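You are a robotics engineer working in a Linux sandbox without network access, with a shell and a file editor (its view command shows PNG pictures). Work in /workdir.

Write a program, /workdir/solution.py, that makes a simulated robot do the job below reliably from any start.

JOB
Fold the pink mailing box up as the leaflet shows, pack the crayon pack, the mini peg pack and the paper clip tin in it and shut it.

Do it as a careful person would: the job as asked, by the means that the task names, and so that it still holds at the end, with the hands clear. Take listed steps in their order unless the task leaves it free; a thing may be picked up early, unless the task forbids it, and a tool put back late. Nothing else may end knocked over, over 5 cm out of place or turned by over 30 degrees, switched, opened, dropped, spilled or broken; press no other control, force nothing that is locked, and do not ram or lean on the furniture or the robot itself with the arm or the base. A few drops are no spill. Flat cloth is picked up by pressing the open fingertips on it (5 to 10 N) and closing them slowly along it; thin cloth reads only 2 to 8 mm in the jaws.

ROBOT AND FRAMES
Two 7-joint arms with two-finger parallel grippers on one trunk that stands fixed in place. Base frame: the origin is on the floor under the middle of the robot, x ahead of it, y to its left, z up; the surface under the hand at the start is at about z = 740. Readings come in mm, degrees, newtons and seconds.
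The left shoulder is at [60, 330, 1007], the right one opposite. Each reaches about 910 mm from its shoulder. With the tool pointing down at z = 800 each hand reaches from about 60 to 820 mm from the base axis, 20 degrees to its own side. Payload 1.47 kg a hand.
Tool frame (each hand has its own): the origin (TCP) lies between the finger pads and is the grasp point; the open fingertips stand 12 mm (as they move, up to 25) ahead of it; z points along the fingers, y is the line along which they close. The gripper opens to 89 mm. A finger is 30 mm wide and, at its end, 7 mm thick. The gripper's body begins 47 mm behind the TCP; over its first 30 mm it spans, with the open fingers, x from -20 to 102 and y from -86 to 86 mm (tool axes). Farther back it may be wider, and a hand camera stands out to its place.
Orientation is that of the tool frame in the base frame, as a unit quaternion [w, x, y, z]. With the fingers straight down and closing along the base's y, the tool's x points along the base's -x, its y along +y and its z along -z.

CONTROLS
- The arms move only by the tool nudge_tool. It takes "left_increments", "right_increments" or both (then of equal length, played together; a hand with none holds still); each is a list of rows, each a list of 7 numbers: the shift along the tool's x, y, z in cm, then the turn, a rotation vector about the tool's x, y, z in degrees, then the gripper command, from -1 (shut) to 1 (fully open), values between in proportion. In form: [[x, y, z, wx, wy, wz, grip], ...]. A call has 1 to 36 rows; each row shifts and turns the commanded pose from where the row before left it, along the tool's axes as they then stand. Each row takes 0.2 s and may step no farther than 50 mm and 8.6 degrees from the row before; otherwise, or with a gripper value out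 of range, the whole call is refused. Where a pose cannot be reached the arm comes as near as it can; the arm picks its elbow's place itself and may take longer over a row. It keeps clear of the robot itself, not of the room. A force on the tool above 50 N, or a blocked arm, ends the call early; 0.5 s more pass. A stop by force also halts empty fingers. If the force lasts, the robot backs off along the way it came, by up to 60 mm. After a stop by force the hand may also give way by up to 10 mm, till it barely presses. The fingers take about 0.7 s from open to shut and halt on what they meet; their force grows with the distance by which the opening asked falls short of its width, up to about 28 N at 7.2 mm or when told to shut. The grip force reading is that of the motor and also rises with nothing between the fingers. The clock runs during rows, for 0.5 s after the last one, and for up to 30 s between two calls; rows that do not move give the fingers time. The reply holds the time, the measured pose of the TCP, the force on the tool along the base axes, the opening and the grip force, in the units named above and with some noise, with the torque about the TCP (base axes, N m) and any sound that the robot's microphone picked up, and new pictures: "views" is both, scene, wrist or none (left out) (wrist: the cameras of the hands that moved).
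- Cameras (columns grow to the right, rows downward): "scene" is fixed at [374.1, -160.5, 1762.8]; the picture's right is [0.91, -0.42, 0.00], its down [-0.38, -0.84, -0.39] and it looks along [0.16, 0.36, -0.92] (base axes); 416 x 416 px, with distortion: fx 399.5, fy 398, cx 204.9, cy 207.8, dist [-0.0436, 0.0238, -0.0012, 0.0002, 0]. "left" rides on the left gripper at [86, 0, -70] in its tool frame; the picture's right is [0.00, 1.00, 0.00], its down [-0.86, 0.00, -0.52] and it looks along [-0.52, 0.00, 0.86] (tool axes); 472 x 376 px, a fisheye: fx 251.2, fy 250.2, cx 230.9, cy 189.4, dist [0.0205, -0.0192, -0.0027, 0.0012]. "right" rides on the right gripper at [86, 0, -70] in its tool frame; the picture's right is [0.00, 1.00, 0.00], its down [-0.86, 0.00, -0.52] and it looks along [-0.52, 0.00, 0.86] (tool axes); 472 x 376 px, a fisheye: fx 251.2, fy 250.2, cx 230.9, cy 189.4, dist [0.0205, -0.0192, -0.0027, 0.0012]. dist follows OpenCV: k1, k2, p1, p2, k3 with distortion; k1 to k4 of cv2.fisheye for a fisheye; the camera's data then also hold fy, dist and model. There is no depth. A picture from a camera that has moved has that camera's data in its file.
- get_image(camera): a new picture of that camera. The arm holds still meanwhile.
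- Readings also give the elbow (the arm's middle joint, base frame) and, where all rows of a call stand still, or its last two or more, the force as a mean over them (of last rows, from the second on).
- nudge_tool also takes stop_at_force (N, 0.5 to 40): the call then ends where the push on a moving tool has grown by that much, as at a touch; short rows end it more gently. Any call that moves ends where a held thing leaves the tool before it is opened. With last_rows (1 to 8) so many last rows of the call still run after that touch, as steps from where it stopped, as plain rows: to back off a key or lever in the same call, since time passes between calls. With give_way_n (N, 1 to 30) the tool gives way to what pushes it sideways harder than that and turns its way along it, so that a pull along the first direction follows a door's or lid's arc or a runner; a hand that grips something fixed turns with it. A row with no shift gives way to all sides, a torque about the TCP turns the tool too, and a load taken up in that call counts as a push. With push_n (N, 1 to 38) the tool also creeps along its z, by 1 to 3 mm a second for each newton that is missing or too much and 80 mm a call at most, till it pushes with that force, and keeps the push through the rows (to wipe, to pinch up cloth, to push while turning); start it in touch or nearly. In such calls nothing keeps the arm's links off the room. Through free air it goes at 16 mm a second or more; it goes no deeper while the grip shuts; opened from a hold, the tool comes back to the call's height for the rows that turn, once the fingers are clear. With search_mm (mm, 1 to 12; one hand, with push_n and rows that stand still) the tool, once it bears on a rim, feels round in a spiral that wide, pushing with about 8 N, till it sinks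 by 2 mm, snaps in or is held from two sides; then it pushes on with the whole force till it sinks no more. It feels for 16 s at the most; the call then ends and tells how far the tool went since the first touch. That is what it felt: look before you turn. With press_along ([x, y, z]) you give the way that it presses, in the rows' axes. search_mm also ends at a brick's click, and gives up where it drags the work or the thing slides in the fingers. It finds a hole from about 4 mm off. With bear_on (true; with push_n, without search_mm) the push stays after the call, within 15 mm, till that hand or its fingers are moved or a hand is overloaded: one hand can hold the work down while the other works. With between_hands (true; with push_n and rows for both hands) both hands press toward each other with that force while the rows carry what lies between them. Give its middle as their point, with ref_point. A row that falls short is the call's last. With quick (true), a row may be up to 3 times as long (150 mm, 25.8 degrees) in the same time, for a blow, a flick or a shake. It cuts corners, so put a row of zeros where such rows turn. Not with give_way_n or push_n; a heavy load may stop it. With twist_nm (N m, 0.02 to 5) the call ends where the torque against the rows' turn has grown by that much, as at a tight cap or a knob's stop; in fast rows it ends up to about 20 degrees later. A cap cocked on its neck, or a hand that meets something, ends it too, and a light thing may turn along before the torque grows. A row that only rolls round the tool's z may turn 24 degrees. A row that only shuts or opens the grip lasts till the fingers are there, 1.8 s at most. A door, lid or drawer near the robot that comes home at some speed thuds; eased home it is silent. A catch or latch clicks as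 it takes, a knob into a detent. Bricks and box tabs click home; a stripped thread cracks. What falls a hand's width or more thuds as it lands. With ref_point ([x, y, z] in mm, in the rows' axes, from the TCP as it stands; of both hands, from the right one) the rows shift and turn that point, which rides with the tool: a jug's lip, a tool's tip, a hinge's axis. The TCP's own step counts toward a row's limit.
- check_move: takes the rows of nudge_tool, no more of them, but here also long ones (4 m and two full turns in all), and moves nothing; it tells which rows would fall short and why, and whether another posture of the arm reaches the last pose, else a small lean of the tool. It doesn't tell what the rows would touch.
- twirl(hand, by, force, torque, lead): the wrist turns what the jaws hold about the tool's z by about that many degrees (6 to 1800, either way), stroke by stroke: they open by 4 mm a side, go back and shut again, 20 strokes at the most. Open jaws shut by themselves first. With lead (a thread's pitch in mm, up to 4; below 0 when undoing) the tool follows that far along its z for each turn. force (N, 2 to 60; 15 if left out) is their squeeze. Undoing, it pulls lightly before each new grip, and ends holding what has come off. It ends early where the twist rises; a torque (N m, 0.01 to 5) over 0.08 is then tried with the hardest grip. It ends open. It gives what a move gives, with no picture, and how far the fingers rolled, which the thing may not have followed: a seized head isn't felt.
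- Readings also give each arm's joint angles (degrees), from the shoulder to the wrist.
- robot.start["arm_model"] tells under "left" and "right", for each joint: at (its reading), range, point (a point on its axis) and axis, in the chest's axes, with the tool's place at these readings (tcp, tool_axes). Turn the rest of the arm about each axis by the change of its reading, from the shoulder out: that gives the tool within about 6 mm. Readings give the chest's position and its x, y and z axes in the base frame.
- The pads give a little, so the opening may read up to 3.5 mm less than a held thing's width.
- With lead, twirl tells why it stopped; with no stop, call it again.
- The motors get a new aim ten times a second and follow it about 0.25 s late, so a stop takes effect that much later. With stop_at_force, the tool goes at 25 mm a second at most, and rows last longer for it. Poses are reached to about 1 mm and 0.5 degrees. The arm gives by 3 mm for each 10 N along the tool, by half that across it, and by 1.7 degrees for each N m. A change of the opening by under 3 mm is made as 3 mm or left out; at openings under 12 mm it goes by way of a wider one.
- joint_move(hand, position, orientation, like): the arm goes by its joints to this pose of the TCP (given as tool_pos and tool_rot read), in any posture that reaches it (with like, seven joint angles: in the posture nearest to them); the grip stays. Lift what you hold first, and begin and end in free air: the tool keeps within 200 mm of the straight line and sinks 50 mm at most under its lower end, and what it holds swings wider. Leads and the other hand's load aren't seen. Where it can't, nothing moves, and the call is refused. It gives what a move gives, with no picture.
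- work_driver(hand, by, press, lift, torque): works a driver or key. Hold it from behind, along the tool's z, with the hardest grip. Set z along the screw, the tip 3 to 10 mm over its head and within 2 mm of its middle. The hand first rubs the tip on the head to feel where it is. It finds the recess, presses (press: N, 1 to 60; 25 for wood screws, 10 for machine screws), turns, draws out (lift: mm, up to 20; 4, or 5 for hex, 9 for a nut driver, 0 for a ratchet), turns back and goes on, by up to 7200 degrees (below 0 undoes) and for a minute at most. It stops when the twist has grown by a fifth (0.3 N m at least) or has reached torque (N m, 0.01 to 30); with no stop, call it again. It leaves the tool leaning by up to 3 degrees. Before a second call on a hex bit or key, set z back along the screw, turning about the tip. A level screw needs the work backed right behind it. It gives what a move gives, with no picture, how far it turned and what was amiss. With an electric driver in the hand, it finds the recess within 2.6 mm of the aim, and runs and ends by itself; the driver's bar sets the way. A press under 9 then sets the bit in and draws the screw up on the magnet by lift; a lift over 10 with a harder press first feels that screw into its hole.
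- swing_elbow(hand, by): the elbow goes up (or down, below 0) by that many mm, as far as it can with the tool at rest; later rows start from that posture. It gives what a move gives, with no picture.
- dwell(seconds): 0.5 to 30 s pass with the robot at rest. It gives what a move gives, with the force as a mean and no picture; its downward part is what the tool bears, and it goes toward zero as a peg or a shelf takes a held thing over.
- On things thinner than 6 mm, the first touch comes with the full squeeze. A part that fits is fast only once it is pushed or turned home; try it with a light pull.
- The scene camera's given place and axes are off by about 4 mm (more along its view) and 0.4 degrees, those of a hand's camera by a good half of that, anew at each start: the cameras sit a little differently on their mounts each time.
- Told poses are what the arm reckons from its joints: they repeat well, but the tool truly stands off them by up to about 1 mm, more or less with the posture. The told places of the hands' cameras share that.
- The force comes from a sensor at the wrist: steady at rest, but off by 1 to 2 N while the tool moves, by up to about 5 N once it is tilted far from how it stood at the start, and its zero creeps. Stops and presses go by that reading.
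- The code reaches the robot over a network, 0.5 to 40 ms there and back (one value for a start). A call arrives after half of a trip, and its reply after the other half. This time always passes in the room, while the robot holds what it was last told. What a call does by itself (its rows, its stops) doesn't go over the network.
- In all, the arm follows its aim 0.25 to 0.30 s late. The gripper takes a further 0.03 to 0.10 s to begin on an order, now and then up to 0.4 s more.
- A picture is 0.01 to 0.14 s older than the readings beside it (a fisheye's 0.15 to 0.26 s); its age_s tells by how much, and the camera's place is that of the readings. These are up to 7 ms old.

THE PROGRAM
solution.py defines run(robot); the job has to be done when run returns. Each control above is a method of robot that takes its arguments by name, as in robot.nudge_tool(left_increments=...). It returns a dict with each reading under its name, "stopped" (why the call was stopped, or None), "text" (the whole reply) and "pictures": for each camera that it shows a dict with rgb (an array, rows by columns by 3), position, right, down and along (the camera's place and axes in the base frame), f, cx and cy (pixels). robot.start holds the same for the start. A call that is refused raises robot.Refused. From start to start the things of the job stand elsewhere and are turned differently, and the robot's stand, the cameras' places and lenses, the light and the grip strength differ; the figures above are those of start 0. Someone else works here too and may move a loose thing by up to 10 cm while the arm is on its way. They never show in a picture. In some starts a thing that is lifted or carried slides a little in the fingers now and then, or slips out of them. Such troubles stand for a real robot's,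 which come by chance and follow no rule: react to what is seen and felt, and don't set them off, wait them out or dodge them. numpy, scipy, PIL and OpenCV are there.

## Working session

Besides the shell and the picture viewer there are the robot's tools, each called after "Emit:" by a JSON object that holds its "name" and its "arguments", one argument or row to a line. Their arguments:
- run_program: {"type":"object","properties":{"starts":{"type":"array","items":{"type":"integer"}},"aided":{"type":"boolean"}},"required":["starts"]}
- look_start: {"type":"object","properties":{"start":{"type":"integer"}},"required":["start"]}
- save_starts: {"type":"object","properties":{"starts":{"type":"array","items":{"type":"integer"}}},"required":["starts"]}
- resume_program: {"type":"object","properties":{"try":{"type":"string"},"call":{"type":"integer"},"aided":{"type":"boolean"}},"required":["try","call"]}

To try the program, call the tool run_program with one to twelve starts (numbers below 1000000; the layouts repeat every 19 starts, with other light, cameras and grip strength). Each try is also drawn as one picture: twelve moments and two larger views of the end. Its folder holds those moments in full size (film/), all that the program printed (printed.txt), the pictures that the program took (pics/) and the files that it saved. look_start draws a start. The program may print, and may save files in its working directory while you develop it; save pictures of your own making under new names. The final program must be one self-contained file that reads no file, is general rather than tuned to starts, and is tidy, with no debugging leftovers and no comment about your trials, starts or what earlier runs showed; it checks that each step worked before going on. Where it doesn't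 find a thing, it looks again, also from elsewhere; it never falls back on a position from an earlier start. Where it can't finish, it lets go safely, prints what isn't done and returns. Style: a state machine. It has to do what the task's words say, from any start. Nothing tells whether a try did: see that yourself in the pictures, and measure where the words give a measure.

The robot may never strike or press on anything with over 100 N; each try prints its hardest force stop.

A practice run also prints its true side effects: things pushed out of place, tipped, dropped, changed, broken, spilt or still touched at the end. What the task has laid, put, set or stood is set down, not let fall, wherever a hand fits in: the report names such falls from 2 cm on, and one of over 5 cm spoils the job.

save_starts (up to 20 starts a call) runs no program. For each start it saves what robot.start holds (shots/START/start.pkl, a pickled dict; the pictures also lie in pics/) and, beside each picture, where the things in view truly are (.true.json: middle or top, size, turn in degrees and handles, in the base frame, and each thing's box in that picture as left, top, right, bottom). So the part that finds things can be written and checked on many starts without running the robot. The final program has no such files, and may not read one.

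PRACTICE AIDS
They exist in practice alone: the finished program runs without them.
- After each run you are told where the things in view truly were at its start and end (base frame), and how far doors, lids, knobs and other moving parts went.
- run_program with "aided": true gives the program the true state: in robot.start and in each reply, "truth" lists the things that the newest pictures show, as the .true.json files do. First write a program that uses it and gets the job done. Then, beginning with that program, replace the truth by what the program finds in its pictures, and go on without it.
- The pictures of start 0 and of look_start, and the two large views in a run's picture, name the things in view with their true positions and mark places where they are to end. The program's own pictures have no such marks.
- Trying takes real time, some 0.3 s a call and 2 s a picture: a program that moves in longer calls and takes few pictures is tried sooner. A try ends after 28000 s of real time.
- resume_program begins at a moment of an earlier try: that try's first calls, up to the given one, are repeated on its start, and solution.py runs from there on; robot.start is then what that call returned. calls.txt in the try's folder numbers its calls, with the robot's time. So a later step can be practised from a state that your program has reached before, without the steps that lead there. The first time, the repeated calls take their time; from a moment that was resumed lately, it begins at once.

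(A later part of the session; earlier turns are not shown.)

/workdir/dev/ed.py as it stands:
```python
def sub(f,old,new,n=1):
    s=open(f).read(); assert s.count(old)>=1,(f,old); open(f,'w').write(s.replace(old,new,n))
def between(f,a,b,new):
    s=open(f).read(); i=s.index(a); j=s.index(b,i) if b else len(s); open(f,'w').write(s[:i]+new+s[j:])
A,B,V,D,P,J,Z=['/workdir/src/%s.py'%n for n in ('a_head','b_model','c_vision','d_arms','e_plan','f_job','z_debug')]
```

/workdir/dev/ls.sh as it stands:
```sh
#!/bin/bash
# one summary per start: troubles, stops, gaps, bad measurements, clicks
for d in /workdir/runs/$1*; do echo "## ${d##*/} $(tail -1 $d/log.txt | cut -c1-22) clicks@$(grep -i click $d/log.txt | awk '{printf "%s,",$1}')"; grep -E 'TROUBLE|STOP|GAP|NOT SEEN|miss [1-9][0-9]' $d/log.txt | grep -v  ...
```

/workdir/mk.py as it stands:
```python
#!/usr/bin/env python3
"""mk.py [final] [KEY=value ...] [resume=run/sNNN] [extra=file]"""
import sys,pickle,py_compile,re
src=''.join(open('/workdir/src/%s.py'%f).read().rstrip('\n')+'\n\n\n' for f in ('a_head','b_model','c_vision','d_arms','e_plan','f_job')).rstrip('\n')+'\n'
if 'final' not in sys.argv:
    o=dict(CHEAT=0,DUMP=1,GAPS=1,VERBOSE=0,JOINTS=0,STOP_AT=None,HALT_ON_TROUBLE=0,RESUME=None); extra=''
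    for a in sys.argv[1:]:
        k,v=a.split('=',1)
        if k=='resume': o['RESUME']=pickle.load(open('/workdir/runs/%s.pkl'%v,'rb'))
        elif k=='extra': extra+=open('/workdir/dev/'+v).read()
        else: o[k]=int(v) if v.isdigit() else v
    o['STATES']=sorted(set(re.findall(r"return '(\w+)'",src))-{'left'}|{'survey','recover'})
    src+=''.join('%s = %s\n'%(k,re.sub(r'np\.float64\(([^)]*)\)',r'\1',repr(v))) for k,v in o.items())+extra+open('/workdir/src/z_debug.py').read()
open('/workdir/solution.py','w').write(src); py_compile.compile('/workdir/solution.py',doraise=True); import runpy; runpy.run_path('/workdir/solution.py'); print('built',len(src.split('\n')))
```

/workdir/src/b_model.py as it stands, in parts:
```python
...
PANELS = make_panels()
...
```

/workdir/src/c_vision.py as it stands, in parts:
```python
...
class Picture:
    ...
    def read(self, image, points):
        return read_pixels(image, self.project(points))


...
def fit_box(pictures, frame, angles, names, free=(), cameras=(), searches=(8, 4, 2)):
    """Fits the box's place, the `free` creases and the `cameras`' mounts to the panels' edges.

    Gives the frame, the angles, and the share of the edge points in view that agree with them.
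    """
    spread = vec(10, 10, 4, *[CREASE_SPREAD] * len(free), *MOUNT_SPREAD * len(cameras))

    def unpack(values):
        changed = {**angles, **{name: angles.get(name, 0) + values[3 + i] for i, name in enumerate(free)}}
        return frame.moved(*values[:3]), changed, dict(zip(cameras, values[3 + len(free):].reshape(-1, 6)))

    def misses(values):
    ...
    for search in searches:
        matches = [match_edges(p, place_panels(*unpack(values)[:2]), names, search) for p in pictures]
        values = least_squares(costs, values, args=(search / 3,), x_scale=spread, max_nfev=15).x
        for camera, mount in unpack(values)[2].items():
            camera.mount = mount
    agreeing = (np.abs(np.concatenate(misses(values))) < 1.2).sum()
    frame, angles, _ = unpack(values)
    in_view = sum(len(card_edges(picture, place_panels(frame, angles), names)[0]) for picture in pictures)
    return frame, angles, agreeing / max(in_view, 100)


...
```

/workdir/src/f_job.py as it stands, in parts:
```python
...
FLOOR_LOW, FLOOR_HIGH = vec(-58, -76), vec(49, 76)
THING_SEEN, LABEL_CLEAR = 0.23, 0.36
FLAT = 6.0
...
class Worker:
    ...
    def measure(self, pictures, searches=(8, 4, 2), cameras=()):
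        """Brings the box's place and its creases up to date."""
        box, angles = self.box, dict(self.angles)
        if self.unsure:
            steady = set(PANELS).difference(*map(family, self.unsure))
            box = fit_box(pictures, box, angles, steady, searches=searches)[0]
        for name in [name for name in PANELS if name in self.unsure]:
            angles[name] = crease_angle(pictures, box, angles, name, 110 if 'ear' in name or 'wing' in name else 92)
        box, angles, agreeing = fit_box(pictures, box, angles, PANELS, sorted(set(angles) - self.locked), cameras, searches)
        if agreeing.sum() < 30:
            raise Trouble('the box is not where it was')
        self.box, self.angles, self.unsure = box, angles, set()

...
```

View /workdir/v/a.png

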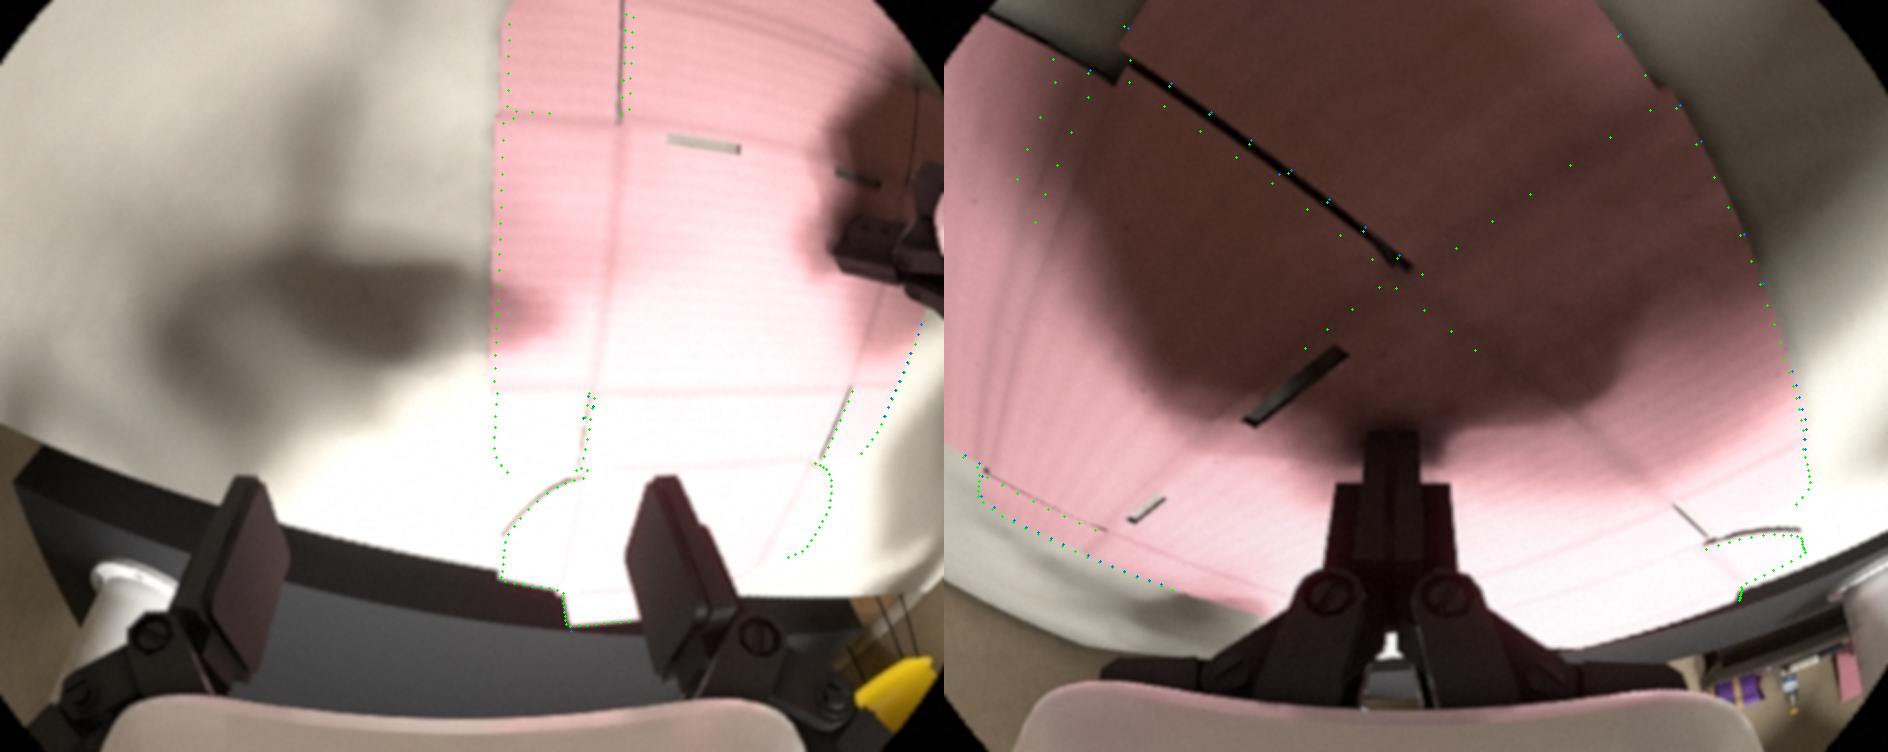

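```bash
cd /workdir && python3 - <<'E'
exec(open('dev/ed.py').read())
sub(V,"    return frame, angles, agreeing / max(in_view, 100)\n","    return frame, angles, agreeing / (in_view + 80)\n")
sub(V,"and the share of the edge points in view that agree with them.","and about what share of the edge points in view agree with them.")
sub(J,"""        box, angles, agreeing = fit_box(pictures, box, angles, PANELS, sorted(set(angles) - self.locked), cameras, searches)
        if agreeing.sum() < 30:
""","""        free = sorted(set(angles) - self.locked)
        box, angles, share = fit_box(pictures, box, angles, PANELS, free, cameras, searches)
        if share < BOX_SEEN:
""")
sub(J,"THING_SEEN, LABEL_CLEAR = 0.23, 0.36","BOX_SEEN, THING_SEEN, LABEL_CLEAR = 0.12, 0.23, 0.36")
E
./mk.py
```

```text
built 1927
```

Emit:
{"name": "run_program", "arguments": {
  "starts": [26,28,30,31,33,34,35,36],
  "aided": true
}}

```text
start 26: the program ran to its end; ended at 840 s after 384 calls; force stops 0; side effects: none; picture: runs/080_start26/film.png
truly, at the start (base frame, mm): pink mailing box middle [611.0, 41.0, 741.0], turned 101.0 degrees; crayon pack middle [851.0, -145.0, 748.0], turned -114.0 degrees; pink mailing box inside top [610.0, 41.0, 743.0], turned 101.0 degrees; mini peg pack middle [691.0, 369.0, 748.0], turned -127.0 degrees; paper clip tin middle [720.0, -217.0, 748.0], turned -105.0 degrees; pink mailing box left lid wing middle [450.0, -94.0, 741.0], turned to 0.0 degrees (shut 90.0, open 0.0); pink mailing box right side middle [589.0, 152.0, 741.0], turned to -0.0 degrees (shut 90.0, open 0.0); pink mailing box left back ear middle [542.0, -87.0, 741.0], turned to 0.0 degrees (shut 90.0, open 0.0); pink mailing box right front ear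 middle [680.0, 170.0, 741.0], turned to -0.0 degrees (shut 90.0, open 0.0); pink mailing box right back ear middle [499.0, 134.0, 741.0], turned to 0.0 degrees (shut 90.0, open 0.0); pink mailing box lid middle [433.0, 6.0, 741.0], turned to -0.0 degrees (shut 90.0, open 0.0); pink mailing box lid flap middle [352.0, -10.0, 741.0], turned to 0.0 degrees (shut 90.0, open 0.0); pink mailing box back wall middle [520.0, 23.0, 741.0], turned to -0.0 degrees (shut 90.0, open 0.0); pink mailing box left side middle [633.0, -70.0, 741.0], turned to -0.0 degrees (shut 90.0, open 0.0); pink mailing box right lid wing middle [411.0, 105.0, 741.0], turned to 0.0 degrees (shut 90.0, open 0.0); pink mailing box front wall middle [703.0, 59.0, 741.0], turned to -0.0 degrees (shut 90.0, open 0.0)
truly, at the end (base frame, mm): pink mailing box middle [505.0, -51.0, 741.0], turned -3.0 degrees; pink mailing box wall top middle [501.0, -114.0, 795.0], turned to 78.4 degrees (shut 90.0, open 0.0); pink mailing box front wall middle [501.0, -118.0, 768.0], turned to 89.6 degrees (shut 90.0, open 0.0); pink mailing box inner wall middle [502.0, -111.0, 770.0], turned to 100.7 degrees (shut 90.0, open 0.0); pink mailing box lid flap middle [502.0, -106.0, 768.0], turned to 85.6 degrees (shut 90.0, open 0.0); pink mailing box right front ear middle [559.0, -117.0, 768.0], turned to 89.6 degrees (shut 90.0, open 0.0); pink mailing box lid middle [505.0, -44.0, 792.0], turned to 94.2 degrees (shut 90.0, open 0.0); pink mailing box left side middle [419.0, -46.0, 768.0], turned to 90.7 degrees (shut 90.0, open 0.0); pink mailing box right lid wing middle [586.0, -51.0, 773.0], turned to 93.4 degrees (shut 90.0, open 0.0); pink mailing box right side middle [591.0, -56.0, 768.0], turned to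 89.6 degrees (shut 90.0, open 0.0); pink mailing box back wall middle [508.0, 17.0, 768.0], turned to 87.7 degrees (shut 90.0, open 0.0); pink mailing box right back ear middle [565.0, 9.0, 768.0], turned to 89.5 degrees (shut 90.0, open 0.0)
truly, parts that move: pink mailing box left lid wing turns from 90 (shut) to 0 (open) degrees: 0 at the start, 0 to 158.6 on the way, 92.4 at the end; pink mailing box right side turns from 90 (shut) to 0 (open) degrees: -0 at the start, -0 to 136 on the way, 89.6 at the end; pink mailing box left back ear turns from 90 (shut) to 0 (open) degrees: 0 at the start, -4.5 to 158.5 on the way, 89.5 at the end; pink mailing box right front ear turns from 90 (shut) to 0 (open) degrees: -0 at the start, -2.9 to 145.2 on the way, 89.6 at the end; pink mailing box right back ear turns from 90 (shut) to 0 (open) degrees: 0 at the start, -2.9 to 156.7 on the way, 89.5 at the end; pink mailing box lid turns from 90 (shut) to 0 (open) degrees: -0 at the start, -0.3 to 94.2 on the way, 94.2 at the end; pink mailing box lid flap turns from 90 (shut) to 0 (open) degrees: 0 at the start, 0 to 105.8 on the way, 85.6 at the end; pink mailing box back wall turns from 90 (shut) to 0 (open) degrees: -0 at the start, -1.3 to 90.5 on the way, 87.7 at the end
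The box is folded, packed and shut.
384 END finish t=840 S+=90 S-=91 FE+=90 FE-=90 BE+=90 BE-=90 W+=93 W-=92 F=86 L=94 BW=88 FW=90 WT=78 IW=101

start 28: the program ran to its end; ended at 958 s after 433 calls; force stops 0; side effects: none; picture: runs/080_start28/film.png
truly, at the start (base frame, mm): pink mailing box middle [535.0, 209.0, 741.0], turned 83.0 degrees; crayon pack middle [570.0, -238.0, 748.0], turned 150.0 degrees; pink mailing box inside top [534.0, 210.0, 743.0], turned 83.0 degrees; mini peg pack middle [721.0, 411.0, 748.0], turned 163.0 degrees; paper clip tin middle [684.0, -57.0, 748.0], turned -110.0 degrees; pink mailing box back wall middle [443.0, 221.0, 741.0], turned to -0.0 degrees (shut 90.0, open 0.0); pink mailing box lid middle [355.0, 232.0, 741.0], turned to -0.0 degrees (shut 90.0, open 0.0); pink mailing box left back ear middle [429.0, 109.0, 741.0], turned to 0.0 degrees (shut 90.0, open 0.0); pink mailing box left lid wing middle [340.0, 131.0, 741.0], turned to 0.0 degrees (shut 90.0, open 0.0); pink mailing box right lid wing middle [365.0, 333.0, 741.0], turned to 0.0 degrees (shut 90.0, open 0.0); pink mailing box right back ear middle [458.0, 333.0, 741.0], turned to 0.0 degrees (shut 90.0, open 0.0); pink mailing box lid flap middle [273.0, 242.0, 741.0], turned to -0.0 degrees (shut 90.0, open 0.0); pink mailing box left side middle [521.0, 97.0, 741.0], turned to -0.0 degrees (shut 90.0, open 0.0); pink mailing box right side middle [549.0, 322.0, 741.0], turned to -0.0 degrees (shut 90.0, open 0.0); pink mailing box left front ear middle [613.0, 86.0, 741.0], turned to -0.0 degrees (shut 90.0, open 0.0); pink mailing box front wall middle [628.0, 198.0, 741.0], turned to -0.0 degrees (shut 90.0, open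 0.0)
truly, at the end (base frame, mm): pink mailing box middle [505.0, -59.0, 741.0], turned -3.0 degrees; pink mailing box wall top middle [501.0, -122.0, 795.0], turned to 78.8 degrees (shut 90.0, open 0.0); pink mailing box front wall middle [501.0, -126.0, 768.0], turned to 89.6 degrees (shut 90.0, open 0.0); pink mailing box inner wall middle [502.0, -119.0, 770.0], turned to 100.3 degrees (shut 90.0, open 0.0); pink mailing box lid flap middle [502.0, -114.0, 771.0], turned to 86.8 degrees (shut 90.0, open 0.0); pink mailing box right front ear middle [559.0, -125.0, 768.0], turned to 89.6 degrees (shut 90.0, open 0.0); pink mailing box lid middle [505.0, -52.0, 794.0], turned to 93.0 degrees (shut 90.0, open 0.0); pink mailing box left side middle [418.0, -54.0, 768.0], turned to 89.4 degrees (shut 90.0, open 0.0); pink mailing box right lid wing middle [585.0, -59.0, 774.0], turned to 94.5 degrees (shut 90.0, open 0.0); pink mailing box right side middle [591.0, -64.0, 768.0], turned to 89.4 degrees (shut 90.0, open 0.0); pink mailing box back wall middle [508.0, 9.0, 768.0], turned to 87.7 degrees (shut 90.0, open 0.0); pink mailing box right back ear middle [566.0, 1.0, 768.0], turned to 89.7 degrees (shut 90.0, open 0.0)
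truly, parts that move: pink mailing box back wall turns from 90 (shut) to 0 (open) degrees: -0 at the start, -1.4 to 90.5 on the way, 87.7 at the end; pink mailing box lid turns from 90 (shut) to 0 (open) degrees: -0 at the start, -0.3 to 93 on the way, 93 at the end; pink mailing box left back ear turns from 90 (shut) to 0 (open) degrees: 0 at the start, -1.7 to 157.9 on the way, 89.7 at the end; pink mailing box left lid wing turns from 90 (shut) to 0 (open) degrees: 0 at the start, 0 to 154.1 on the way, 89.8 at the end; pink mailing box right lid wing turns from 90 (shut) to 0 (open) degrees: 0 at the start, 0 to 162.7 on the way, 94.5 at the end; pink mailing box right back ear turns from 90 (shut) to 0 (open) degrees: 0 at the start, -2 to 156.1 on the way, 89.7 at the end; pink mailing box lid flap turns from 90 (shut) to 0 (open) degrees: -0 at the start, -0 to 111.3 on the way, 86.8 at the end; pink mailing box left side turns from 90 (shut) to 0 (open) degrees: -0 at the start, -0 to 135.2 on the way, 89.4 at the end
Could not pack the things: stopped in row 14 (right hand): the held thing left the tool; the commanded pose is now the measured one.
The box is folded, packed and shut.
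433 END finish t=957 S+=89 S-=89 FE+=90 FE-=90 BE+=90 BE-=90 W+=94 W-=90 F=87 L=93 BW=88 FW=90 WT=79 IW=100

start 30: the program ran to its end; ended at 859 s after 390 calls; force stops 0; side effects: none; picture: runs/080_start30/film.png
truly, at the start (base frame, mm): pink mailing box middle [465.0, -10.0, 741.0], turned 88.0 degrees; crayon pack middle [601.0, -243.0, 748.0], turned 169.0 degrees; pink mailing box inside top [463.0, -10.0, 743.0], turned 88.0 degrees; mini peg pack middle [699.0, 345.0, 748.0], turned 152.0 degrees; paper clip tin middle [719.0, -213.0, 748.0], turned 115.0 degrees; pink mailing box right side middle [469.0, 103.0, 741.0], turned to -0.0 degrees (shut 90.0, open 0.0); pink mailing box right back ear middle [377.0, 106.0, 741.0], turned to 0.0 degrees (shut 90.0, open 0.0); pink mailing box left front ear middle [553.0, -126.0, 741.0], turned to -0.0 degrees (shut 90.0, open 0.0); pink mailing box right front ear middle [562.0, 100.0, 741.0], turned to -0.0 degrees (shut 90.0, open 0.0); pink mailing box left side middle [461.0, -123.0, 741.0], turned to -0.0 degrees (shut 90.0, open 0.0); pink mailing box back wall middle [372.0, -7.0, 741.0], turned to -0.0 degrees (shut 90.0, open 0.0); pink mailing box right lid wing middle [284.0, 98.0, 741.0], turned to 0.0 degrees (shut 90.0, open 0.0); pink mailing box front wall middle [558.0, -13.0, 741.0], turned to -0.0 degrees (shut 90.0, open 0.0); pink mailing box wall top middle [588.0, -15.0, 741.0], turned to -0.0 degrees (shut 90.0, open 0.0); pink mailing box lid middle [284.0, -3.0, 741.0], turned to -0.0 degrees (shut 90.0, open 0.0); pink mailing box left back ear middle [368.0, -120.0, 741.0], turned to 0.0 degrees (shut 90.0, open 0.0)
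truly, at the end (base frame, mm): pink mailing box middle [479.0, -51.0, 741.0], turned -3.0 degrees; pink mailing box wall top middle [476.0, -115.0, 795.0], turned to 78.3 degrees (shut 90.0, open 0.0); pink mailing box front wall middle [476.0, -118.0, 768.0], turned to 89.6 degrees (shut 90.0, open 0.0); pink mailing box inner wall middle [477.0, -111.0, 770.0], turned to 100.8 degrees (shut 90.0, open 0.0); pink mailing box lid flap middle [477.0, -106.0, 771.0], turned to 86.7 degrees (shut 90.0, open 0.0); pink mailing box right front ear middle [534.0, -117.0, 768.0], turned to 89.6 degrees (shut 90.0, open 0.0); pink mailing box lid middle [480.0, -44.0, 794.0], turned to 93.1 degrees (shut 90.0, open 0.0); pink mailing box left lid wing middle [398.0, -43.0, 774.0], turned to 92.9 degrees (shut 90.0, open 0.0); pink mailing box left side middle [393.0, -47.0, 768.0], turned to 90.6 degrees (shut 90.0, open 0.0); pink mailing box right lid wing middle [560.0, -51.0, 774.0], turned to 92.7 degrees (shut 90.0, open 0.0); pink mailing box right side middle [566.0, -55.0, 768.0], turned to 89.4 degrees (shut 90.0, open 0.0); pink mailing box back wall middle [482.0, 16.0, 768.0], turned to 87.7 degrees (shut 90.0, open 0.0); pink mailing box right back ear middle [539.0, 9.0, 768.0], turned to 89.7 degrees (shut 90.0, open 0.0)
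truly, parts that move: pink mailing box right side turns from 90 (shut) to 0 (open) degrees: -0 at the start, -0 to 135.2 on the way, 89.4 at the end; pink mailing box right back ear turns from 90 (shut) to 0 (open) degrees: 0 at the start, -1.7 to 156.5 on the way, 89.7 at the end; pink mailing box left front ear turns from 90 (shut) to 0 (open) degrees: -0 at the start, -4.8 to 149.5 on the way, 89.6 at the end; pink mailing box right front ear turns from 90 (shut) to 0 (open) degrees: -0 at the start, -1.7 to 149.2 on the way, 89.6 at the end; pink mailing box left side turns from 90 (shut) to 0 (open) degrees: -0 at the start, -0 to 136.9 on the way, 90.6 at the end; pink mailing box back wall turns from 90 (shut) to 0 (open) degrees: -0 at the start, -1.2 to 90.5 on the way, 87.7 at the end; pink mailing box right lid wing turns from 90 (shut) to 0 (open) degrees: 0 at the start, 0 to 159.4 on the way, 92.7 at the end; pink mailing box front wall turns from 90 (shut) to 0 (open) degrees: -0 at the start, -0.1 to 90.7 on the way, 89.6 at the end
The box is folded, packed and shut.
390 END finish t=858 S+=89 S-=91 FE+=90 FE-=90 BE+=90 BE-=90 W+=93 W-=93 F=87 L=93 BW=88 FW=90 WT=78 IW=101

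start 31: the program ran to its end; ended at 825 s after 372 calls; force stops 0; side effects: none; picture: runs/080_start31/film.png
truly, at the start (base frame, mm): pink mailing box middle [487.0, 77.0, 741.0], turned 23.0 degrees; crayon pack middle [574.0, -441.0, 748.0], turned 130.0 degrees; pink mailing box inside top [486.0, 79.0, 743.0], turned 23.0 degrees; mini peg pack middle [645.0, 289.0, 748.0], turned -145.0 degrees; paper clip tin middle [749.0, -334.0, 748.0], turned -139.0 degrees; pink mailing box back wall middle [450.0, 163.0, 741.0], turned to -0.0 degrees (shut 90.0, open 0.0); pink mailing box lid middle [416.0, 244.0, 741.0], turned to -0.0 degrees (shut 90.0, open 0.0); pink mailing box inner wall middle [546.0, -63.0, 741.0], turned to -0.0 degrees (shut 90.0, open 0.0); pink mailing box left back ear middle [347.0, 119.0, 741.0], turned to 0.0 degrees (shut 90.0, open 0.0); pink mailing box left lid wing middle [322.0, 208.0, 741.0], turned to 0.0 degrees (shut 90.0, open 0.0); pink mailing box right back ear middle [555.0, 206.0, 741.0], turned to 0.0 degrees (shut 90.0, open 0.0); pink mailing box left front ear middle [418.0, -52.0, 741.0], turned to -0.0 degrees (shut 90.0, open 0.0); pink mailing box right lid wing middle [509.0, 287.0, 741.0], turned to 0.0 degrees (shut 90.0, open 0.0); pink mailing box wall top middle [534.0, -36.0, 741.0], turned to -0.0 degrees (shut 90.0, open 0.0); pink mailing box lid flap middle [384.0, 321.0, 741.0], turned to 0.0 degrees (shut 90.0, open 0.0); pink mailing box left side middle [382.0, 33.0, 741.0], turned to -0.0 degrees (shut 90.0, open 0.0)
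truly, at the end (base frame, mm): pink mailing box middle [480.0, -53.0, 741.0], turned -2.0 degrees; pink mailing box wall top middle [478.0, -116.0, 795.0], turned to 78.4 degrees (shut 90.0, open 0.0); pink mailing box front wall middle [478.0, -119.0, 768.0], turned to 89.6 degrees (shut 90.0, open 0.0); pink mailing box inner wall middle [478.0, -112.0, 770.0], turned to 100.6 degrees (shut 90.0, open 0.0); pink mailing box lid flap middle [478.0, -108.0, 770.0], turned to 86.5 degrees (shut 90.0, open 0.0); pink mailing box right front ear middle [535.0, -118.0, 768.0], turned to 89.6 degrees (shut 90.0, open 0.0); pink mailing box lid middle [480.0, -45.0, 793.0], turned to 93.3 degrees (shut 90.0, open 0.0); pink mailing box left side middle [394.0, -50.0, 768.0], turned to 90.5 degrees (shut 90.0, open 0.0); pink mailing box left lid wing middle [399.0, -45.0, 774.0], turned to 92.4 degrees (shut 90.0, open 0.0); pink mailing box right lid wing middle [561.0, -51.0, 774.0], turned to 92.1 degrees (shut 90.0, open 0.0); pink mailing box right side middle [567.0, -55.0, 768.0], turned to 89.4 degrees (shut 90.0, open 0.0); pink mailing box back wall middle [482.0, 15.0, 768.0], turned to 87.7 degrees (shut 90.0, open 0.0); pink mailing box right back ear middle [539.0, 9.0, 768.0], turned to 89.7 degrees (shut 90.0, open 0.0)
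truly, parts that move: pink mailing box back wall turns from 90 (shut) to 0 (open) degrees: -0 at the start, -1 to 90.6 on the way, 87.7 at the end; pink mailing box lid turns from 90 (shut) to 0 (open) degrees: -0 at the start, -0.3 to 93.3 on the way, 93.3 at the end; pink mailing box inner wall turns from 90 (shut) to 0 (open) degrees: -0 at the start, -0 to 139.2 on the way, 100.6 at the end; pink mailing box left back ear turns from 90 (shut) to 0 (open) degrees: 0 at the start, -6.2 to 159.7 on the way, 89.5 at the end; pink mailing box left lid wing turns from 90 (shut) to 0 (open) degrees: 0 at the start, 0 to 158.5 on the way, 92.4 at the end; pink mailing box right back ear turns from 90 (shut) to 0 (open) degrees: 0 at the start, -2.6 to 163.8 on the way, 89.7 at the end; pink mailing box left front ear turns from 90 (shut) to 0 (open) degrees: -0 at the start, -6.2 to 148.1 on the way, 89.6 at the end; pink mailing box right lid wing turns from 90 (shut) to 0 (open) degrees: 0 at the start, 0 to 158.4 on the way, 92.1 at the end
The box is folded, packed and shut.
372 END finish t=824 S+=89 S-=90 FE+=90 FE-=90 BE+=90 BE-=90 W+=92 W-=92 F=86 L=93 BW=88 FW=90 WT=78 IW=101

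start 33: the program ran to its end; ended at 929 s after 423 calls; force stops 0; side effects: none; picture: runs/080_start33/film.png
truly, at the start (base frame, mm): pink mailing box middle [634.0, 71.0, 741.0], turned 102.0 degrees; crayon pack middle [671.0, -168.0, 748.0], turned 38.0 degrees; pink mailing box inside top [633.0, 71.0, 743.0], turned 102.0 degrees; mini peg pack middle [587.0, 368.0, 748.0], turned 28.0 degrees; paper clip tin middle [610.0, -335.0, 748.0], turned 115.0 degrees; pink mailing box right back ear middle [521.0, 163.0, 741.0], turned to 0.0 degrees (shut 90.0, open 0.0); pink mailing box right lid wing middle [433.0, 133.0, 741.0], turned to 0.0 degrees (shut 90.0, open 0.0); pink mailing box right side middle [611.0, 182.0, 741.0], turned to -0.0 degrees (shut 90.0, open 0.0); pink mailing box back wall middle [543.0, 52.0, 741.0], turned to -0.0 degrees (shut 90.0, open 0.0); pink mailing box lid middle [457.0, 34.0, 741.0], turned to -0.0 degrees (shut 90.0, open 0.0); pink mailing box right front ear middle [702.0, 201.0, 741.0], turned to -0.0 degrees (shut 90.0, open 0.0); pink mailing box left lid wing middle [475.0, -66.0, 741.0], turned to 0.0 degrees (shut 90.0, open 0.0); pink mailing box lid flap middle [375.0, 17.0, 741.0], turned to 0.0 degrees (shut 90.0, open 0.0); pink mailing box front wall middle [726.0, 91.0, 741.0], turned to -0.0 degrees (shut 90.0, open 0.0); pink mailing box left back ear middle [567.0, -58.0, 741.0], turned to 0.0 degrees (shut 90.0, open 0.0); pink mailing box wall top middle [755.0, 97.0, 741.0], turned to -0.0 degrees (shut 90.0, open 0.0)
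truly, at the end (base frame, mm): pink mailing box middle [475.0, -52.0, 741.0], turned -1.0 degrees; pink mailing box wall top middle [475.0, -115.0, 795.0], turned to 78.5 degrees (shut 90.0, open 0.0); pink mailing box front wall middle [475.0, -119.0, 768.0], turned to 89.6 degrees (shut 90.0, open 0.0); pink mailing box inner wall middle [475.0, -112.0, 770.0], turned to 100.6 degrees (shut 90.0, open 0.0); pink mailing box lid flap middle [475.0, -107.0, 771.0], turned to 86.6 degrees (shut 90.0, open 0.0); pink mailing box right front ear middle [532.0, -116.0, 768.0], turned to 89.6 degrees (shut 90.0, open 0.0); pink mailing box lid middle [475.0, -45.0, 794.0], turned to 93.1 degrees (shut 90.0, open 0.0); pink mailing box left side middle [389.0, -51.0, 768.0], turned to 89.4 degrees (shut 90.0, open 0.0); pink mailing box right lid wing middle [556.0, -48.0, 774.0], turned to 93.7 degrees (shut 90.0, open 0.0); pink mailing box right side middle [562.0, -53.0, 768.0], turned to 89.4 degrees (shut 90.0, open 0.0); pink mailing box back wall middle [476.0, 16.0, 768.0], turned to 87.7 degrees (shut 90.0, open 0.0); pink mailing box right back ear middle [533.0, 11.0, 768.0], turned to 89.7 degrees (shut 90.0, open 0.0)
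truly, parts that move: pink mailing box right back ear turns from 90 (shut) to 0 (open) degrees: 0 at the start, -3.4 to 162.6 on the way, 89.7 at the end; pink mailing box right lid wing turns from 90 (shut) to 0 (open) degrees: 0 at the start, 0 to 161 on the way, 93.7 at the end; pink mailing box right side turns from 90 (shut) to 0 (open) degrees: -0 at the start, -0 to 136.3 on the way, 89.4 at the end; pink mailing box back wall turns from 90 (shut) to 0 (open) degrees: -0 at the start, -1.3 to 90.7 on the way, 87.7 at the end; pink mailing box lid turns from 90 (shut) to 0 (open) degrees: -0 at the start, -0.3 to 93.1 on the way, 93.1 at the end; pink mailing box right front ear turns from 90 (shut) to 0 (open) degrees: -0 at the start, -3.5 to 145.9 on the way, 89.6 at the end; pink mailing box left lid wing turns from 90 (shut) to 0 (open) degrees: 0 at the start, 0 to 156.5 on the way, 91.3 at the end; pink mailing box lid flap turns from 90 (shut) to 0 (open) degrees: 0 at the start, 0 to 107.7 on the way, 86.6 at the end
Could not pack the things: stopped in row 12 (right hand): the held thing left the tool; the commanded pose is now the measured one.
The box is folded, packed and shut.
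423 END finish t=929 S+=89 S-=89 FE+=90 FE-=90 BE+=90 BE-=90 W+=94 W-=91 F=87 L=93 BW=88 FW=90 WT=78 IW=101

start 34: the program ran to its end; ended at 907 s after 410 calls; force stops 0; side effects: none; picture: runs/080_start34/film.png
truly, at the start (base frame, mm): pink mailing box middle [594.0, 40.0, 741.0], turned 84.0 degrees; crayon pack middle [647.0, -191.0, 748.0], turned 109.0 degrees; pink mailing box inside top [592.0, 40.0, 743.0], turned 84.0 degrees; mini peg pack middle [558.0, 456.0, 748.0], turned -173.0 degrees; paper clip tin middle [742.0, -159.0, 748.0], turned -10.0 degrees; pink mailing box left back ear middle [490.0, -62.0, 741.0], turned to 0.0 degrees (shut 90.0, open 0.0); pink mailing box left lid wing middle [400.0, -41.0, 741.0], turned to 0.0 degrees (shut 90.0, open 0.0); pink mailing box left side middle [582.0, -72.0, 741.0], turned to -0.0 degrees (shut 90.0, open 0.0); pink mailing box back wall middle [501.0, 50.0, 741.0], turned to -0.0 degrees (shut 90.0, open 0.0); pink mailing box lid middle [414.0, 60.0, 741.0], turned to -0.0 degrees (shut 90.0, open 0.0); pink mailing box right lid wing middle [422.0, 162.0, 741.0], turned to 0.0 degrees (shut 90.0, open 0.0); pink mailing box lid flap middle [331.0, 69.0, 741.0], turned to 0.0 degrees (shut 90.0, open 0.0); pink mailing box right back ear middle [515.0, 163.0, 741.0], turned to 0.0 degrees (shut 90.0, open 0.0); pink mailing box left front ear middle [674.0, -82.0, 741.0], turned to -0.0 degrees (shut 90.0, open 0.0); pink mailing box right side middle [607.0, 153.0, 741.0], turned to -0.0 degrees (shut 90.0, open 0.0); pink mailing box front wall middle [687.0, 30.0, 741.0], turned to -0.0 degrees (shut 90.0, open 0.0)
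truly, at the end (base frame, mm): pink mailing box middle [478.0, -50.0, 741.0], turned -1.0 degrees; pink mailing box wall top middle [477.0, -114.0, 795.0], turned to 78.4 degrees (shut 90.0, open 0.0); pink mailing box front wall middle [477.0, -117.0, 768.0], turned to 89.6 degrees (shut 90.0, open 0.0); pink mailing box inner wall middle [478.0, -110.0, 770.0], turned to 100.7 degrees (shut 90.0, open 0.0); pink mailing box lid flap middle [478.0, -105.0, 772.0], turned to 87.4 degrees (shut 90.0, open 0.0); pink mailing box right front ear middle [535.0, -114.0, 768.0], turned to 89.6 degrees (shut 90.0, open 0.0); pink mailing box lid middle [478.0, -43.0, 794.0], turned to 92.4 degrees (shut 90.0, open 0.0); pink mailing box left side middle [392.0, -49.0, 768.0], turned to 90.7 degrees (shut 90.0, open 0.0); pink mailing box right lid wing middle [560.0, -47.0, 775.0], turned to 90.8 degrees (shut 90.0, open 0.0); pink mailing box right side middle [565.0, -51.0, 768.0], turned to 89.3 degrees (shut 90.0, open 0.0); pink mailing box back wall middle [479.0, 17.0, 768.0], turned to 87.6 degrees (shut 90.0, open 0.0); pink mailing box right back ear middle [536.0, 13.0, 768.0], turned to 89.7 degrees (shut 90.0, open 0.0)
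truly, parts that move: pink mailing box left back ear turns from 90 (shut) to 0 (open) degrees: 0 at the start, -4.7 to 157.8 on the way, 89.5 at the end; pink mailing box left lid wing turns from 90 (shut) to 0 (open) degrees: 0 at the start, 0 to 158.8 on the way, 92.4 at the end; pink mailing box left side turns from 90 (shut) to 0 (open) degrees: -0 at the start, -0 to 136.9 on the way, 90.7 at the end; pink mailing box back wall turns from 90 (shut) to 0 (open) degrees: -0 at the start, -1.4 to 90.5 on the way, 87.6 at the end; pink mailing box lid turns from 90 (shut) to 0 (open) degrees: -0 at the start, -0.3 to 92.4 on the way, 92.4 at the end; pink mailing box right lid wing turns from 90 (shut) to 0 (open) degrees: 0 at the start, 0 to 156.5 on the way, 90.8 at the end; pink mailing box lid flap turns from 90 (shut) to 0 (open) degrees: 0 at the start, 0 to 108.6 on the way, 87.4 at the end; pink mailing box right back ear turns from 90 (shut) to 0 (open) degrees: 0 at the start, -3.4 to 157.3 on the way, 89.7 at the end
Could not bring the blank within reach: stopped in row 5 (right hand): the held thing left the tool; the commanded pose is now the measured one.
The box is folded, packed and shut.
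410 END finish t=906 S+=89 S-=91 FE+=90 FE-=90 BE+=90 BE-=90 W+=91 W-=92 F=87 L=92 BW=88 FW=90 WT=78 IW=101

start 35: the program ran to its end; ended at 925 s after 410 calls; force stops 0; side effects: none; picture: runs/080_start35/film.png
truly, at the start (base frame, mm): pink mailing box middle [497.0, 69.0, 741.0], turned 37.0 degrees; crayon pack middle [590.0, -201.0, 748.0], turned 91.0 degrees; pink mailing box inside top [496.0, 71.0, 743.0], turned 37.0 degrees; mini peg pack middle [682.0, 274.0, 748.0], turned -118.0 degrees; paper clip tin middle [675.0, -126.0, 748.0], turned -38.0 degrees; pink mailing box left front ear middle [461.0, -72.0, 741.0], turned to -0.0 degrees (shut 90.0, open 0.0); pink mailing box lid middle [389.0, 215.0, 741.0], turned to -0.0 degrees (shut 90.0, open 0.0); pink mailing box back wall middle [442.0, 144.0, 741.0], turned to -0.0 degrees (shut 90.0, open 0.0); pink mailing box right lid wing middle [469.0, 278.0, 741.0], turned to 0.0 degrees (shut 90.0, open 0.0); pink mailing box right back ear middle [533.0, 211.0, 741.0], turned to 0.0 degrees (shut 90.0, open 0.0); pink mailing box left lid wing middle [306.0, 157.0, 741.0], turned to 0.0 degrees (shut 90.0, open 0.0); pink mailing box lid flap middle [339.0, 282.0, 741.0], turned to 0.0 degrees (shut 90.0, open 0.0); pink mailing box left back ear middle [351.0, 76.0, 741.0], turned to 0.0 degrees (shut 90.0, open 0.0); pink mailing box left side middle [406.0, 2.0, 741.0], turned to -0.0 degrees (shut 90.0, open 0.0); pink mailing box right side middle [588.0, 137.0, 741.0], turned to -0.0 degrees (shut 90.0, open 0.0); pink mailing box inner wall middle [588.0, -53.0, 741.0], turned to -0.0 degrees (shut 90.0, open 0.0)
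truly, at the end (base frame, mm): pink mailing box middle [476.0, -54.0, 741.0], turned -2.0 degrees; pink mailing box wall top middle [474.0, -117.0, 795.0], turned to 79.2 degrees (shut 90.0, open 0.0); pink mailing box front wall middle [474.0, -121.0, 768.0], turned to 89.6 degrees (shut 90.0, open 0.0); pink mailing box inner wall middle [474.0, -114.0, 770.0], turned to 99.9 degrees (shut 90.0, open 0.0); pink mailing box lid flap middle [475.0, -109.0, 768.0], turned to 85.3 degrees (shut 90.0, open 0.0); pink mailing box right front ear middle [531.0, -119.0, 768.0], turned to 89.6 degrees (shut 90.0, open 0.0); pink mailing box lid middle [476.0, -47.0, 792.0], turned to 94.5 degrees (shut 90.0, open 0.0); pink mailing box left side middle [390.0, -51.0, 768.0], turned to 90.8 degrees (shut 90.0, open 0.0); pink mailing box left lid wing middle [395.0, -47.0, 772.0], turned to 91.1 degrees (shut 90.0, open 0.0); pink mailing box right lid wing middle [557.0, -51.0, 772.0], turned to 92.8 degrees (shut 90.0, open 0.0); pink mailing box right side middle [562.0, -56.0, 768.0], turned to 90.6 degrees (shut 90.0, open 0.0); pink mailing box back wall middle [478.0, 14.0, 768.0], turned to 87.8 degrees (shut 90.0, open 0.0); pink mailing box right back ear middle [535.0, 8.0, 768.0], turned to 89.5 degrees (shut 90.0, open 0.0)
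truly, parts that move: pink mailing box left front ear turns from 90 (shut) to 0 (open) degrees: -0 at the start, -7.6 to 148.8 on the way, 89.6 at the end; pink mailing box lid turns from 90 (shut) to 0 (open) degrees: -0 at the start, -0.2 to 94.5 on the way, 94.5 at the end; pink mailing box back wall turns from 90 (shut) to 0 (open) degrees: -0 at the start, -0.8 to 90.5 on the way, 87.8 at the end; pink mailing box right lid wing turns from 90 (shut) to 0 (open) degrees: 0 at the start, 0 to 159.8 on the way, 92.8 at the end; pink mailing box right back ear turns from 90 (shut) to 0 (open) degrees: 0 at the start, -3.5 to 155.7 on the way, 89.5 at the end; pink mailing box left lid wing turns from 90 (shut) to 0 (open) degrees: 0 at the start, 0 to 156.3 on the way, 91.1 at the end; pink mailing box lid flap turns from 90 (shut) to 0 (open) degrees: 0 at the start, 0 to 108.7 on the way, 85.3 at the end; pink mailing box left back ear turns from 90 (shut) to 0 (open) degrees: 0 at the start, -7.5 to 158 on the way, 89.5 at the end
Could not bring the blank within reach: the crayon pack is not in the fingers.
The box is folded, packed and shut.
410 END finish t=924 S+=91 S-=91 FE+=90 FE-=90 BE+=90 BE-=90 W+=93 W-=91 F=85 L=94 BW=88 FW=90 WT=79 IW=100

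start 36: the program ran to its end; ended at 860 s after 389 calls; force stops 0; side effects: none; picture: runs/080_start36/film.png
truly, at the start (base frame, mm): pink mailing box middle [595.0, 8.0, 741.0], turned 4.0 degrees; crayon pack middle [551.0, -288.0, 748.0], turned -48.0 degrees; pink mailing box inside top [595.0, 10.0, 743.0], turned 4.0 degrees; mini peg pack middle [603.0, 374.0, 748.0], turned -173.0 degrees; paper clip tin middle [866.0, -221.0, 748.0], turned 48.0 degrees; pink mailing box inner wall middle [606.0, -144.0, 741.0], turned to -0.0 degrees (shut 90.0, open 0.0); pink mailing box wall top middle [604.0, -115.0, 741.0], turned to -0.0 degrees (shut 90.0, open 0.0); pink mailing box front wall middle [602.0, -85.0, 741.0], turned to -0.0 degrees (shut 90.0, open 0.0); pink mailing box left front ear middle [489.0, -92.0, 741.0], turned to -0.0 degrees (shut 90.0, open 0.0); pink mailing box right front ear middle [714.0, -76.0, 741.0], turned to -0.0 degrees (shut 90.0, open 0.0); pink mailing box left lid wing middle [481.0, 185.0, 741.0], turned to 0.0 degrees (shut 90.0, open 0.0); pink mailing box left back ear middle [476.0, 93.0, 741.0], turned to 0.0 degrees (shut 90.0, open 0.0); pink mailing box lid middle [582.0, 189.0, 741.0], turned to -0.0 degrees (shut 90.0, open 0.0); pink mailing box left side middle [482.0, 0.0, 741.0], turned to -0.0 degrees (shut 90.0, open 0.0); pink mailing box lid flap middle [577.0, 272.0, 741.0], turned to 0.0 degrees (shut 90.0, open 0.0); pink mailing box right side middle [708.0, 16.0, 741.0], turned to -0.0 degrees (shut 90.0, open 0.0)
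truly, at the end (base frame, mm): pink mailing box middle [475.0, -52.0, 741.0], turned -1.0 degrees; pink mailing box wall top middle [475.0, -115.0, 795.0], turned to 78.1 degrees (shut 90.0, open 0.0); pink mailing box front wall middle [474.0, -118.0, 768.0], turned to 89.6 degrees (shut 90.0, open 0.0); pink mailing box inner wall middle [475.0, -111.0, 770.0], turned to 101.0 degrees (shut 90.0, open 0.0); pink mailing box lid flap middle [475.0, -107.0, 771.0], turned to 86.6 degrees (shut 90.0, open 0.0); pink mailing box right front ear middle [531.0, -116.0, 768.0], turned to 89.6 degrees (shut 90.0, open 0.0); pink mailing box lid middle [476.0, -45.0, 794.0], turned to 93.1 degrees (shut 90.0, open 0.0); pink mailing box left lid wing middle [394.0, -46.0, 774.0], turned to 92.2 degrees (shut 90.0, open 0.0); pink mailing box left side middle [389.0, -50.0, 768.0], turned to 90.8 degrees (shut 90.0, open 0.0); pink mailing box right lid wing middle [557.0, -49.0, 774.0], turned to 92.4 degrees (shut 90.0, open 0.0); pink mailing box right side middle [562.0, -53.0, 768.0], turned to 90.7 degrees (shut 90.0, open 0.0); pink mailing box back wall middle [476.0, 16.0, 768.0], turned to 87.7 degrees (shut 90.0, open 0.0); pink mailing box right back ear middle [533.0, 11.0, 768.0], turned to 89.5 degrees (shut 90.0, open 0.0)
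truly, parts that move: pink mailing box inner wall turns from 90 (shut) to 0 (open) degrees: -0 at the start, -0 to 140.4 on the way, 101 at the end; pink mailing box wall top turns from 90 (shut) to 0 (open) degrees: -0 at the start, -0.8 to 80.5 on the way, 78.1 at the end; pink mailing box front wall turns from 90 (shut) to 0 (open) degrees: -0 at the start, -0.1 to 91 on the way, 89.6 at the end; pink mailing box left front ear turns from 90 (shut) to 0 (open) degrees: -0 at the start, -1.5 to 146.6 on the way, 89.6 at the end; pink mailing box right front ear turns from 90 (shut) to 0 (open) degrees: -0 at the start, -2.2 to 149.2 on the way, 89.6 at the end; pink mailing box left lid wing turns from 90 (shut) to 0 (open) degrees: 0 at the start, 0 to 158.4 on the way, 92.2 at the end; pink mailing box left back ear turns from 90 (shut) to 0 (open) degrees: 0 at the start, -1.5 to 157.7 on the way, 89.5 at the end; pink mailing box lid turns from 90 (shut) to 0 (open) degrees: -0 at the start, -0.3 to 93.1 on the way, 93.1 at the end
The box is folded, packed and shut.
389 END finish t=860 S+=91 S-=91 FE+=90 FE-=90 BE+=90 BE-=90 W+=92 W-=92 F=87 L=93 BW=88 FW=90 WT=78 IW=101
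```

```bash
cd /workdir && cp -r src dev/old/src_080 && bash dev/ls.sh 080 6; for s in 28 33; do echo "# $s"; sed -n '/== pack/,/== lower_lid/p' runs/080_start$s/log.txt | grep -v '== pack' | sed -E 's/ +/ /g' | cut -c1-125 | head -26; done
```

```text
## 080_start26 384 END finish t=840 S clicks@203,
## 080_start28 433 END finish t=957 S clicks@221,
89 far paper label 0.16 NOT SEEN err [ 6. -0.5] 0 in box [ 15.8 195.8 8. ] tilt 0
92 look paper label 0.21 NOT SEEN err [ 6. -0.5] 0 in box [ 15.8 195.8 8. ] tilt 0
317 STOP stopped in row 14 (right hand): the held thing left the tool; the comm
317 TROUBLE pack stopped in row 14 (right hand): the held thing left the tool; the commanded pose is now the measured on
327 far crayon label 0.34 NOT SEEN up 40 err [-12.2 29.3] 28 in box [134.3 62.3 8. ] tilt 0
330 look crayon label 0.52 patch 0.48 miss 29 up 40 err [-1.2 2.3] 0 in box [134.3 62.3 8. ] tilt 0
## 080_start30 390 END finish t=858 S clicks@216,
202 STOP stopped in row 2 (right hand): the held thing left the tool; the comma
## 080_start31 372 END finish t=824 S clicks@202,
187 STOP stopped in row 2 (right hand): the held thing left the tool; the comma
## 080_start33 423 END finish t=929 S clicks@203,
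332 STOP stopped in row 12 (right hand): the held thing left the tool; the comm
332 TROUBLE pack stopped in row 12 (right hand): the held thing left the tool; the commanded pose is now the measured on
342 far paper label 0.32 NOT SEEN up 40 err [-22.6 38.2] 0 in box [198.4 78.2 8. ] tilt 0
345 look paper label 0.47 disc 0.67 miss 45 up 40 err [-0.6 -0.8] 0 in box [198.4 78.2 8. ] tilt 0
## 080_start34 410 END finish t=906 S clicks@219,
64 STOP stopped in row 5 (right hand): the held thing left the tool; the comma
64 TROUBLE drag_blank stopped in row 5 (right hand): the held thing left the tool; the commanded pose is now the measure
74 far crayon label 0.37 miss 22 up 40 err [2. 0.5] -3 in box [ 76.1 -246.5 8. ] tilt 0
## 080_start35 410 END finish t=924 S clicks@219,
63 TROUBLE drag_blank the crayon pack is not in the fingers
73 far crayon label 0.41 miss 78 up 40 err [-3. -1.5] 2 in box [ 347.3 -109. 8. ] tilt 0
204 STOP stopped in row 2 (right hand): the held thing left the tool; the comma
## 080_start36 389 END finish t=860 S clicks@216,
# 28
313 look crayon label 0.55 miss 2 err [-0.5 1.5] 0 in box [241.7 108.5 8. ] tilt 0
317 STOP stopped in row 14 (right hand): the held thing left the tool; the comm
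317 TROUBLE pack stopped in row 14 (right hand): the held thing left the tool; the commanded pose is now the measured one
317 == recover t=681 S+=89 S-=89 FE+=90 FE-=90 BE+=89 BE-=90 W+=96 W-=90 F=46 BW=33 FW=90 WT=79 IW=100
327 m28 err [-1.8 0.1 0.2] moved [ 3.2 -1.7] 0.5 BW 34/33 
327 far crayon label 0.34 NOT SEEN up 40 err [-12.2 29.3] 28 in box [134.3 62.3 8. ] tilt 0
330 look crayon label 0.52 patch 0.48 miss 29 up 40 err [-1.2 2.3] 0 in box [134.3 62.3 8. ] tilt 0
330 far paper label 0.16 NOT SEEN err [0. 2.5] 0 in box [ 3.4 179. 8. ] tilt 0
332 look paper label 0.26 miss 1 err [-1. 1.5] 0 in box [ 3.4 179. 8. ] tilt 0
336 m29 err [-1.4 -0.2 -0.2] moved [ 1.8 -0. ] -0.2 BW 33/33 
338 look crayon label 0.51 patch 0.48 miss 1 up 40 err [-0.2 1.3] 0 in box [133.4 63.7 8. ] tilt 0
346 look crayon label 0.51 patch 0.48 miss 1 up 0 err [-0.2 0.3] 0 in box [132.3 64.6 8. ] tilt 0
350 m30 err [-1.3 -0.5 -0.3] moved [1.4 0.2] 0.2 BW 33/33 
352 look crayon label 0.51 patch 0.48 miss 1 up 0 err [-0.2 1.3] 0 in box [132.2 65. 8. ] tilt 0
363 look crayon label 0.46 patch 0.48 miss 1 up 0 err [-0.5 1.3] 0 in box [-1.9 5.1 11. ] tilt 0
367 m31 err [-1. -0.3 -0.4] moved [1.1 0.4] 0.3 BW 33/33 
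369 look crayon label 0.46 patch 0.48 miss 0 up 0 err [-0.5 1.2] 0 in box [-2. 5. 11.] tilt 0
372 look mini p label 0.59 miss 2 err [ 1.5 -1.5] -1 in box [-468.4 191.9 8. ] tilt 0
382 look mini p label 0.50 miss 1 err [ 0. -0.4] 0 in box [-3.4 50. 11. ] tilt 0
385 look paper label 0.49 miss 1 err [-1. 2.5] 0 in box [ 0.9 179.4 8. ] tilt 0
394 look paper label 0.46 miss 2 err [0.2 1.7] 0 in box [ -2.4 -45.1 11. ] tilt 0
394 == lower_lid t=875 S+=89 S-=89 FE+=90 FE-=90 BE+=89 BE-=90 W+=96 W-=90 F=46 BW=33 FW=90 WT=79 IW=100
# 33
303 look crayon label 0.55 miss 4 err [ 0.5 -1. ] 0 in box [122.8 199. 8. ] tilt 0
312 look crayon label 0.51 miss 2 err [-0.8 -1.4] 0 in box [-2.4 4.9 11. ] tilt 0
315 look mini p label 0.54 miss 1 err [-0.5 1. ] 0 in box [-412.4 110. 8. ] tilt 0
325 look mini p label 0.53 miss 1 err [0.1 0.1] 1 in box [-2.9 49.9 11. ] tilt 0
328 look paper label 0.53 miss 1 err [ 0. -1.] 0 in box [290.3 139.6 8. ] tilt 0
332 STOP stopped in row 12 (right hand): the held thing left the tool; the comm
332 TROUBLE pack stopped in row 12 (right hand): the held thing left the tool; the commanded pose is now the measured one
332 == recover t=728 S+=89 S-=89 FE+=90 FE-=90 BE+=96 BE-=101 W+=95 W-=92 F=44 BW=35 FW=90 WT=79 IW=100
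342 m28 err [-1.3 -0.5 0.3] moved [-2.3 -0.1] -0.7 BW 35/35 
342 far paper label 0.32 NOT SEEN up 40 err [-22.6 38.2] 0 in box [198.4 78.2 8. ] tilt 0
345 look paper label 0.47 disc 0.67 miss 45 up 40 err [-0.6 -0.8] 0 in box [198.4 78.2 8. ] tilt 0
349 m29 err [ 0.6 -0.9 0.6] moved [1.2 0.5] -0.2 BW 35/35 
351 look paper label 0.24 disc 0.57 miss 1 up 40 err [-0.6 -1.8] 0 in box [197.1 77.4 8. ] tilt 0
359 look paper label 0.23 disc 0.56 miss 1 up 0 err [-0.6 -1.8] 0 in box [197.1 78.4 8. ] tilt 0
363 m30 err [ 0.6 -1. 0.5] moved [-0.6 0.9] -0.6 BW 35/35 
365 look paper label 0.24 disc 0.55 miss 1 up 0 err [-0.6 -0.8] 0 in box [197. 78.7 8. ] tilt 0
376 look paper label 0.11 disc 0.58 miss 2 up 0 err [ 0.4 -0.7] 0 in box [ -2.7 -45.4 11. ] tilt 0
380 m31 err [ 0.6 -0.9 0.6] moved [-0.6 1. ] -0.5 BW 35/35 
382 look paper label 0.11 disc 0.58 miss 0 up 0 err [ 0.4 -0.7] 0 in box [ -2.7 -45.5 11. ] tilt 0
382 == lower_lid t=841 S+=89 S-=89 FE+=90 FE-=90 BE+=96 BE-=101 W+=95 W-=92 F=44 BW=35 FW=90 WT=79 IW=100
```

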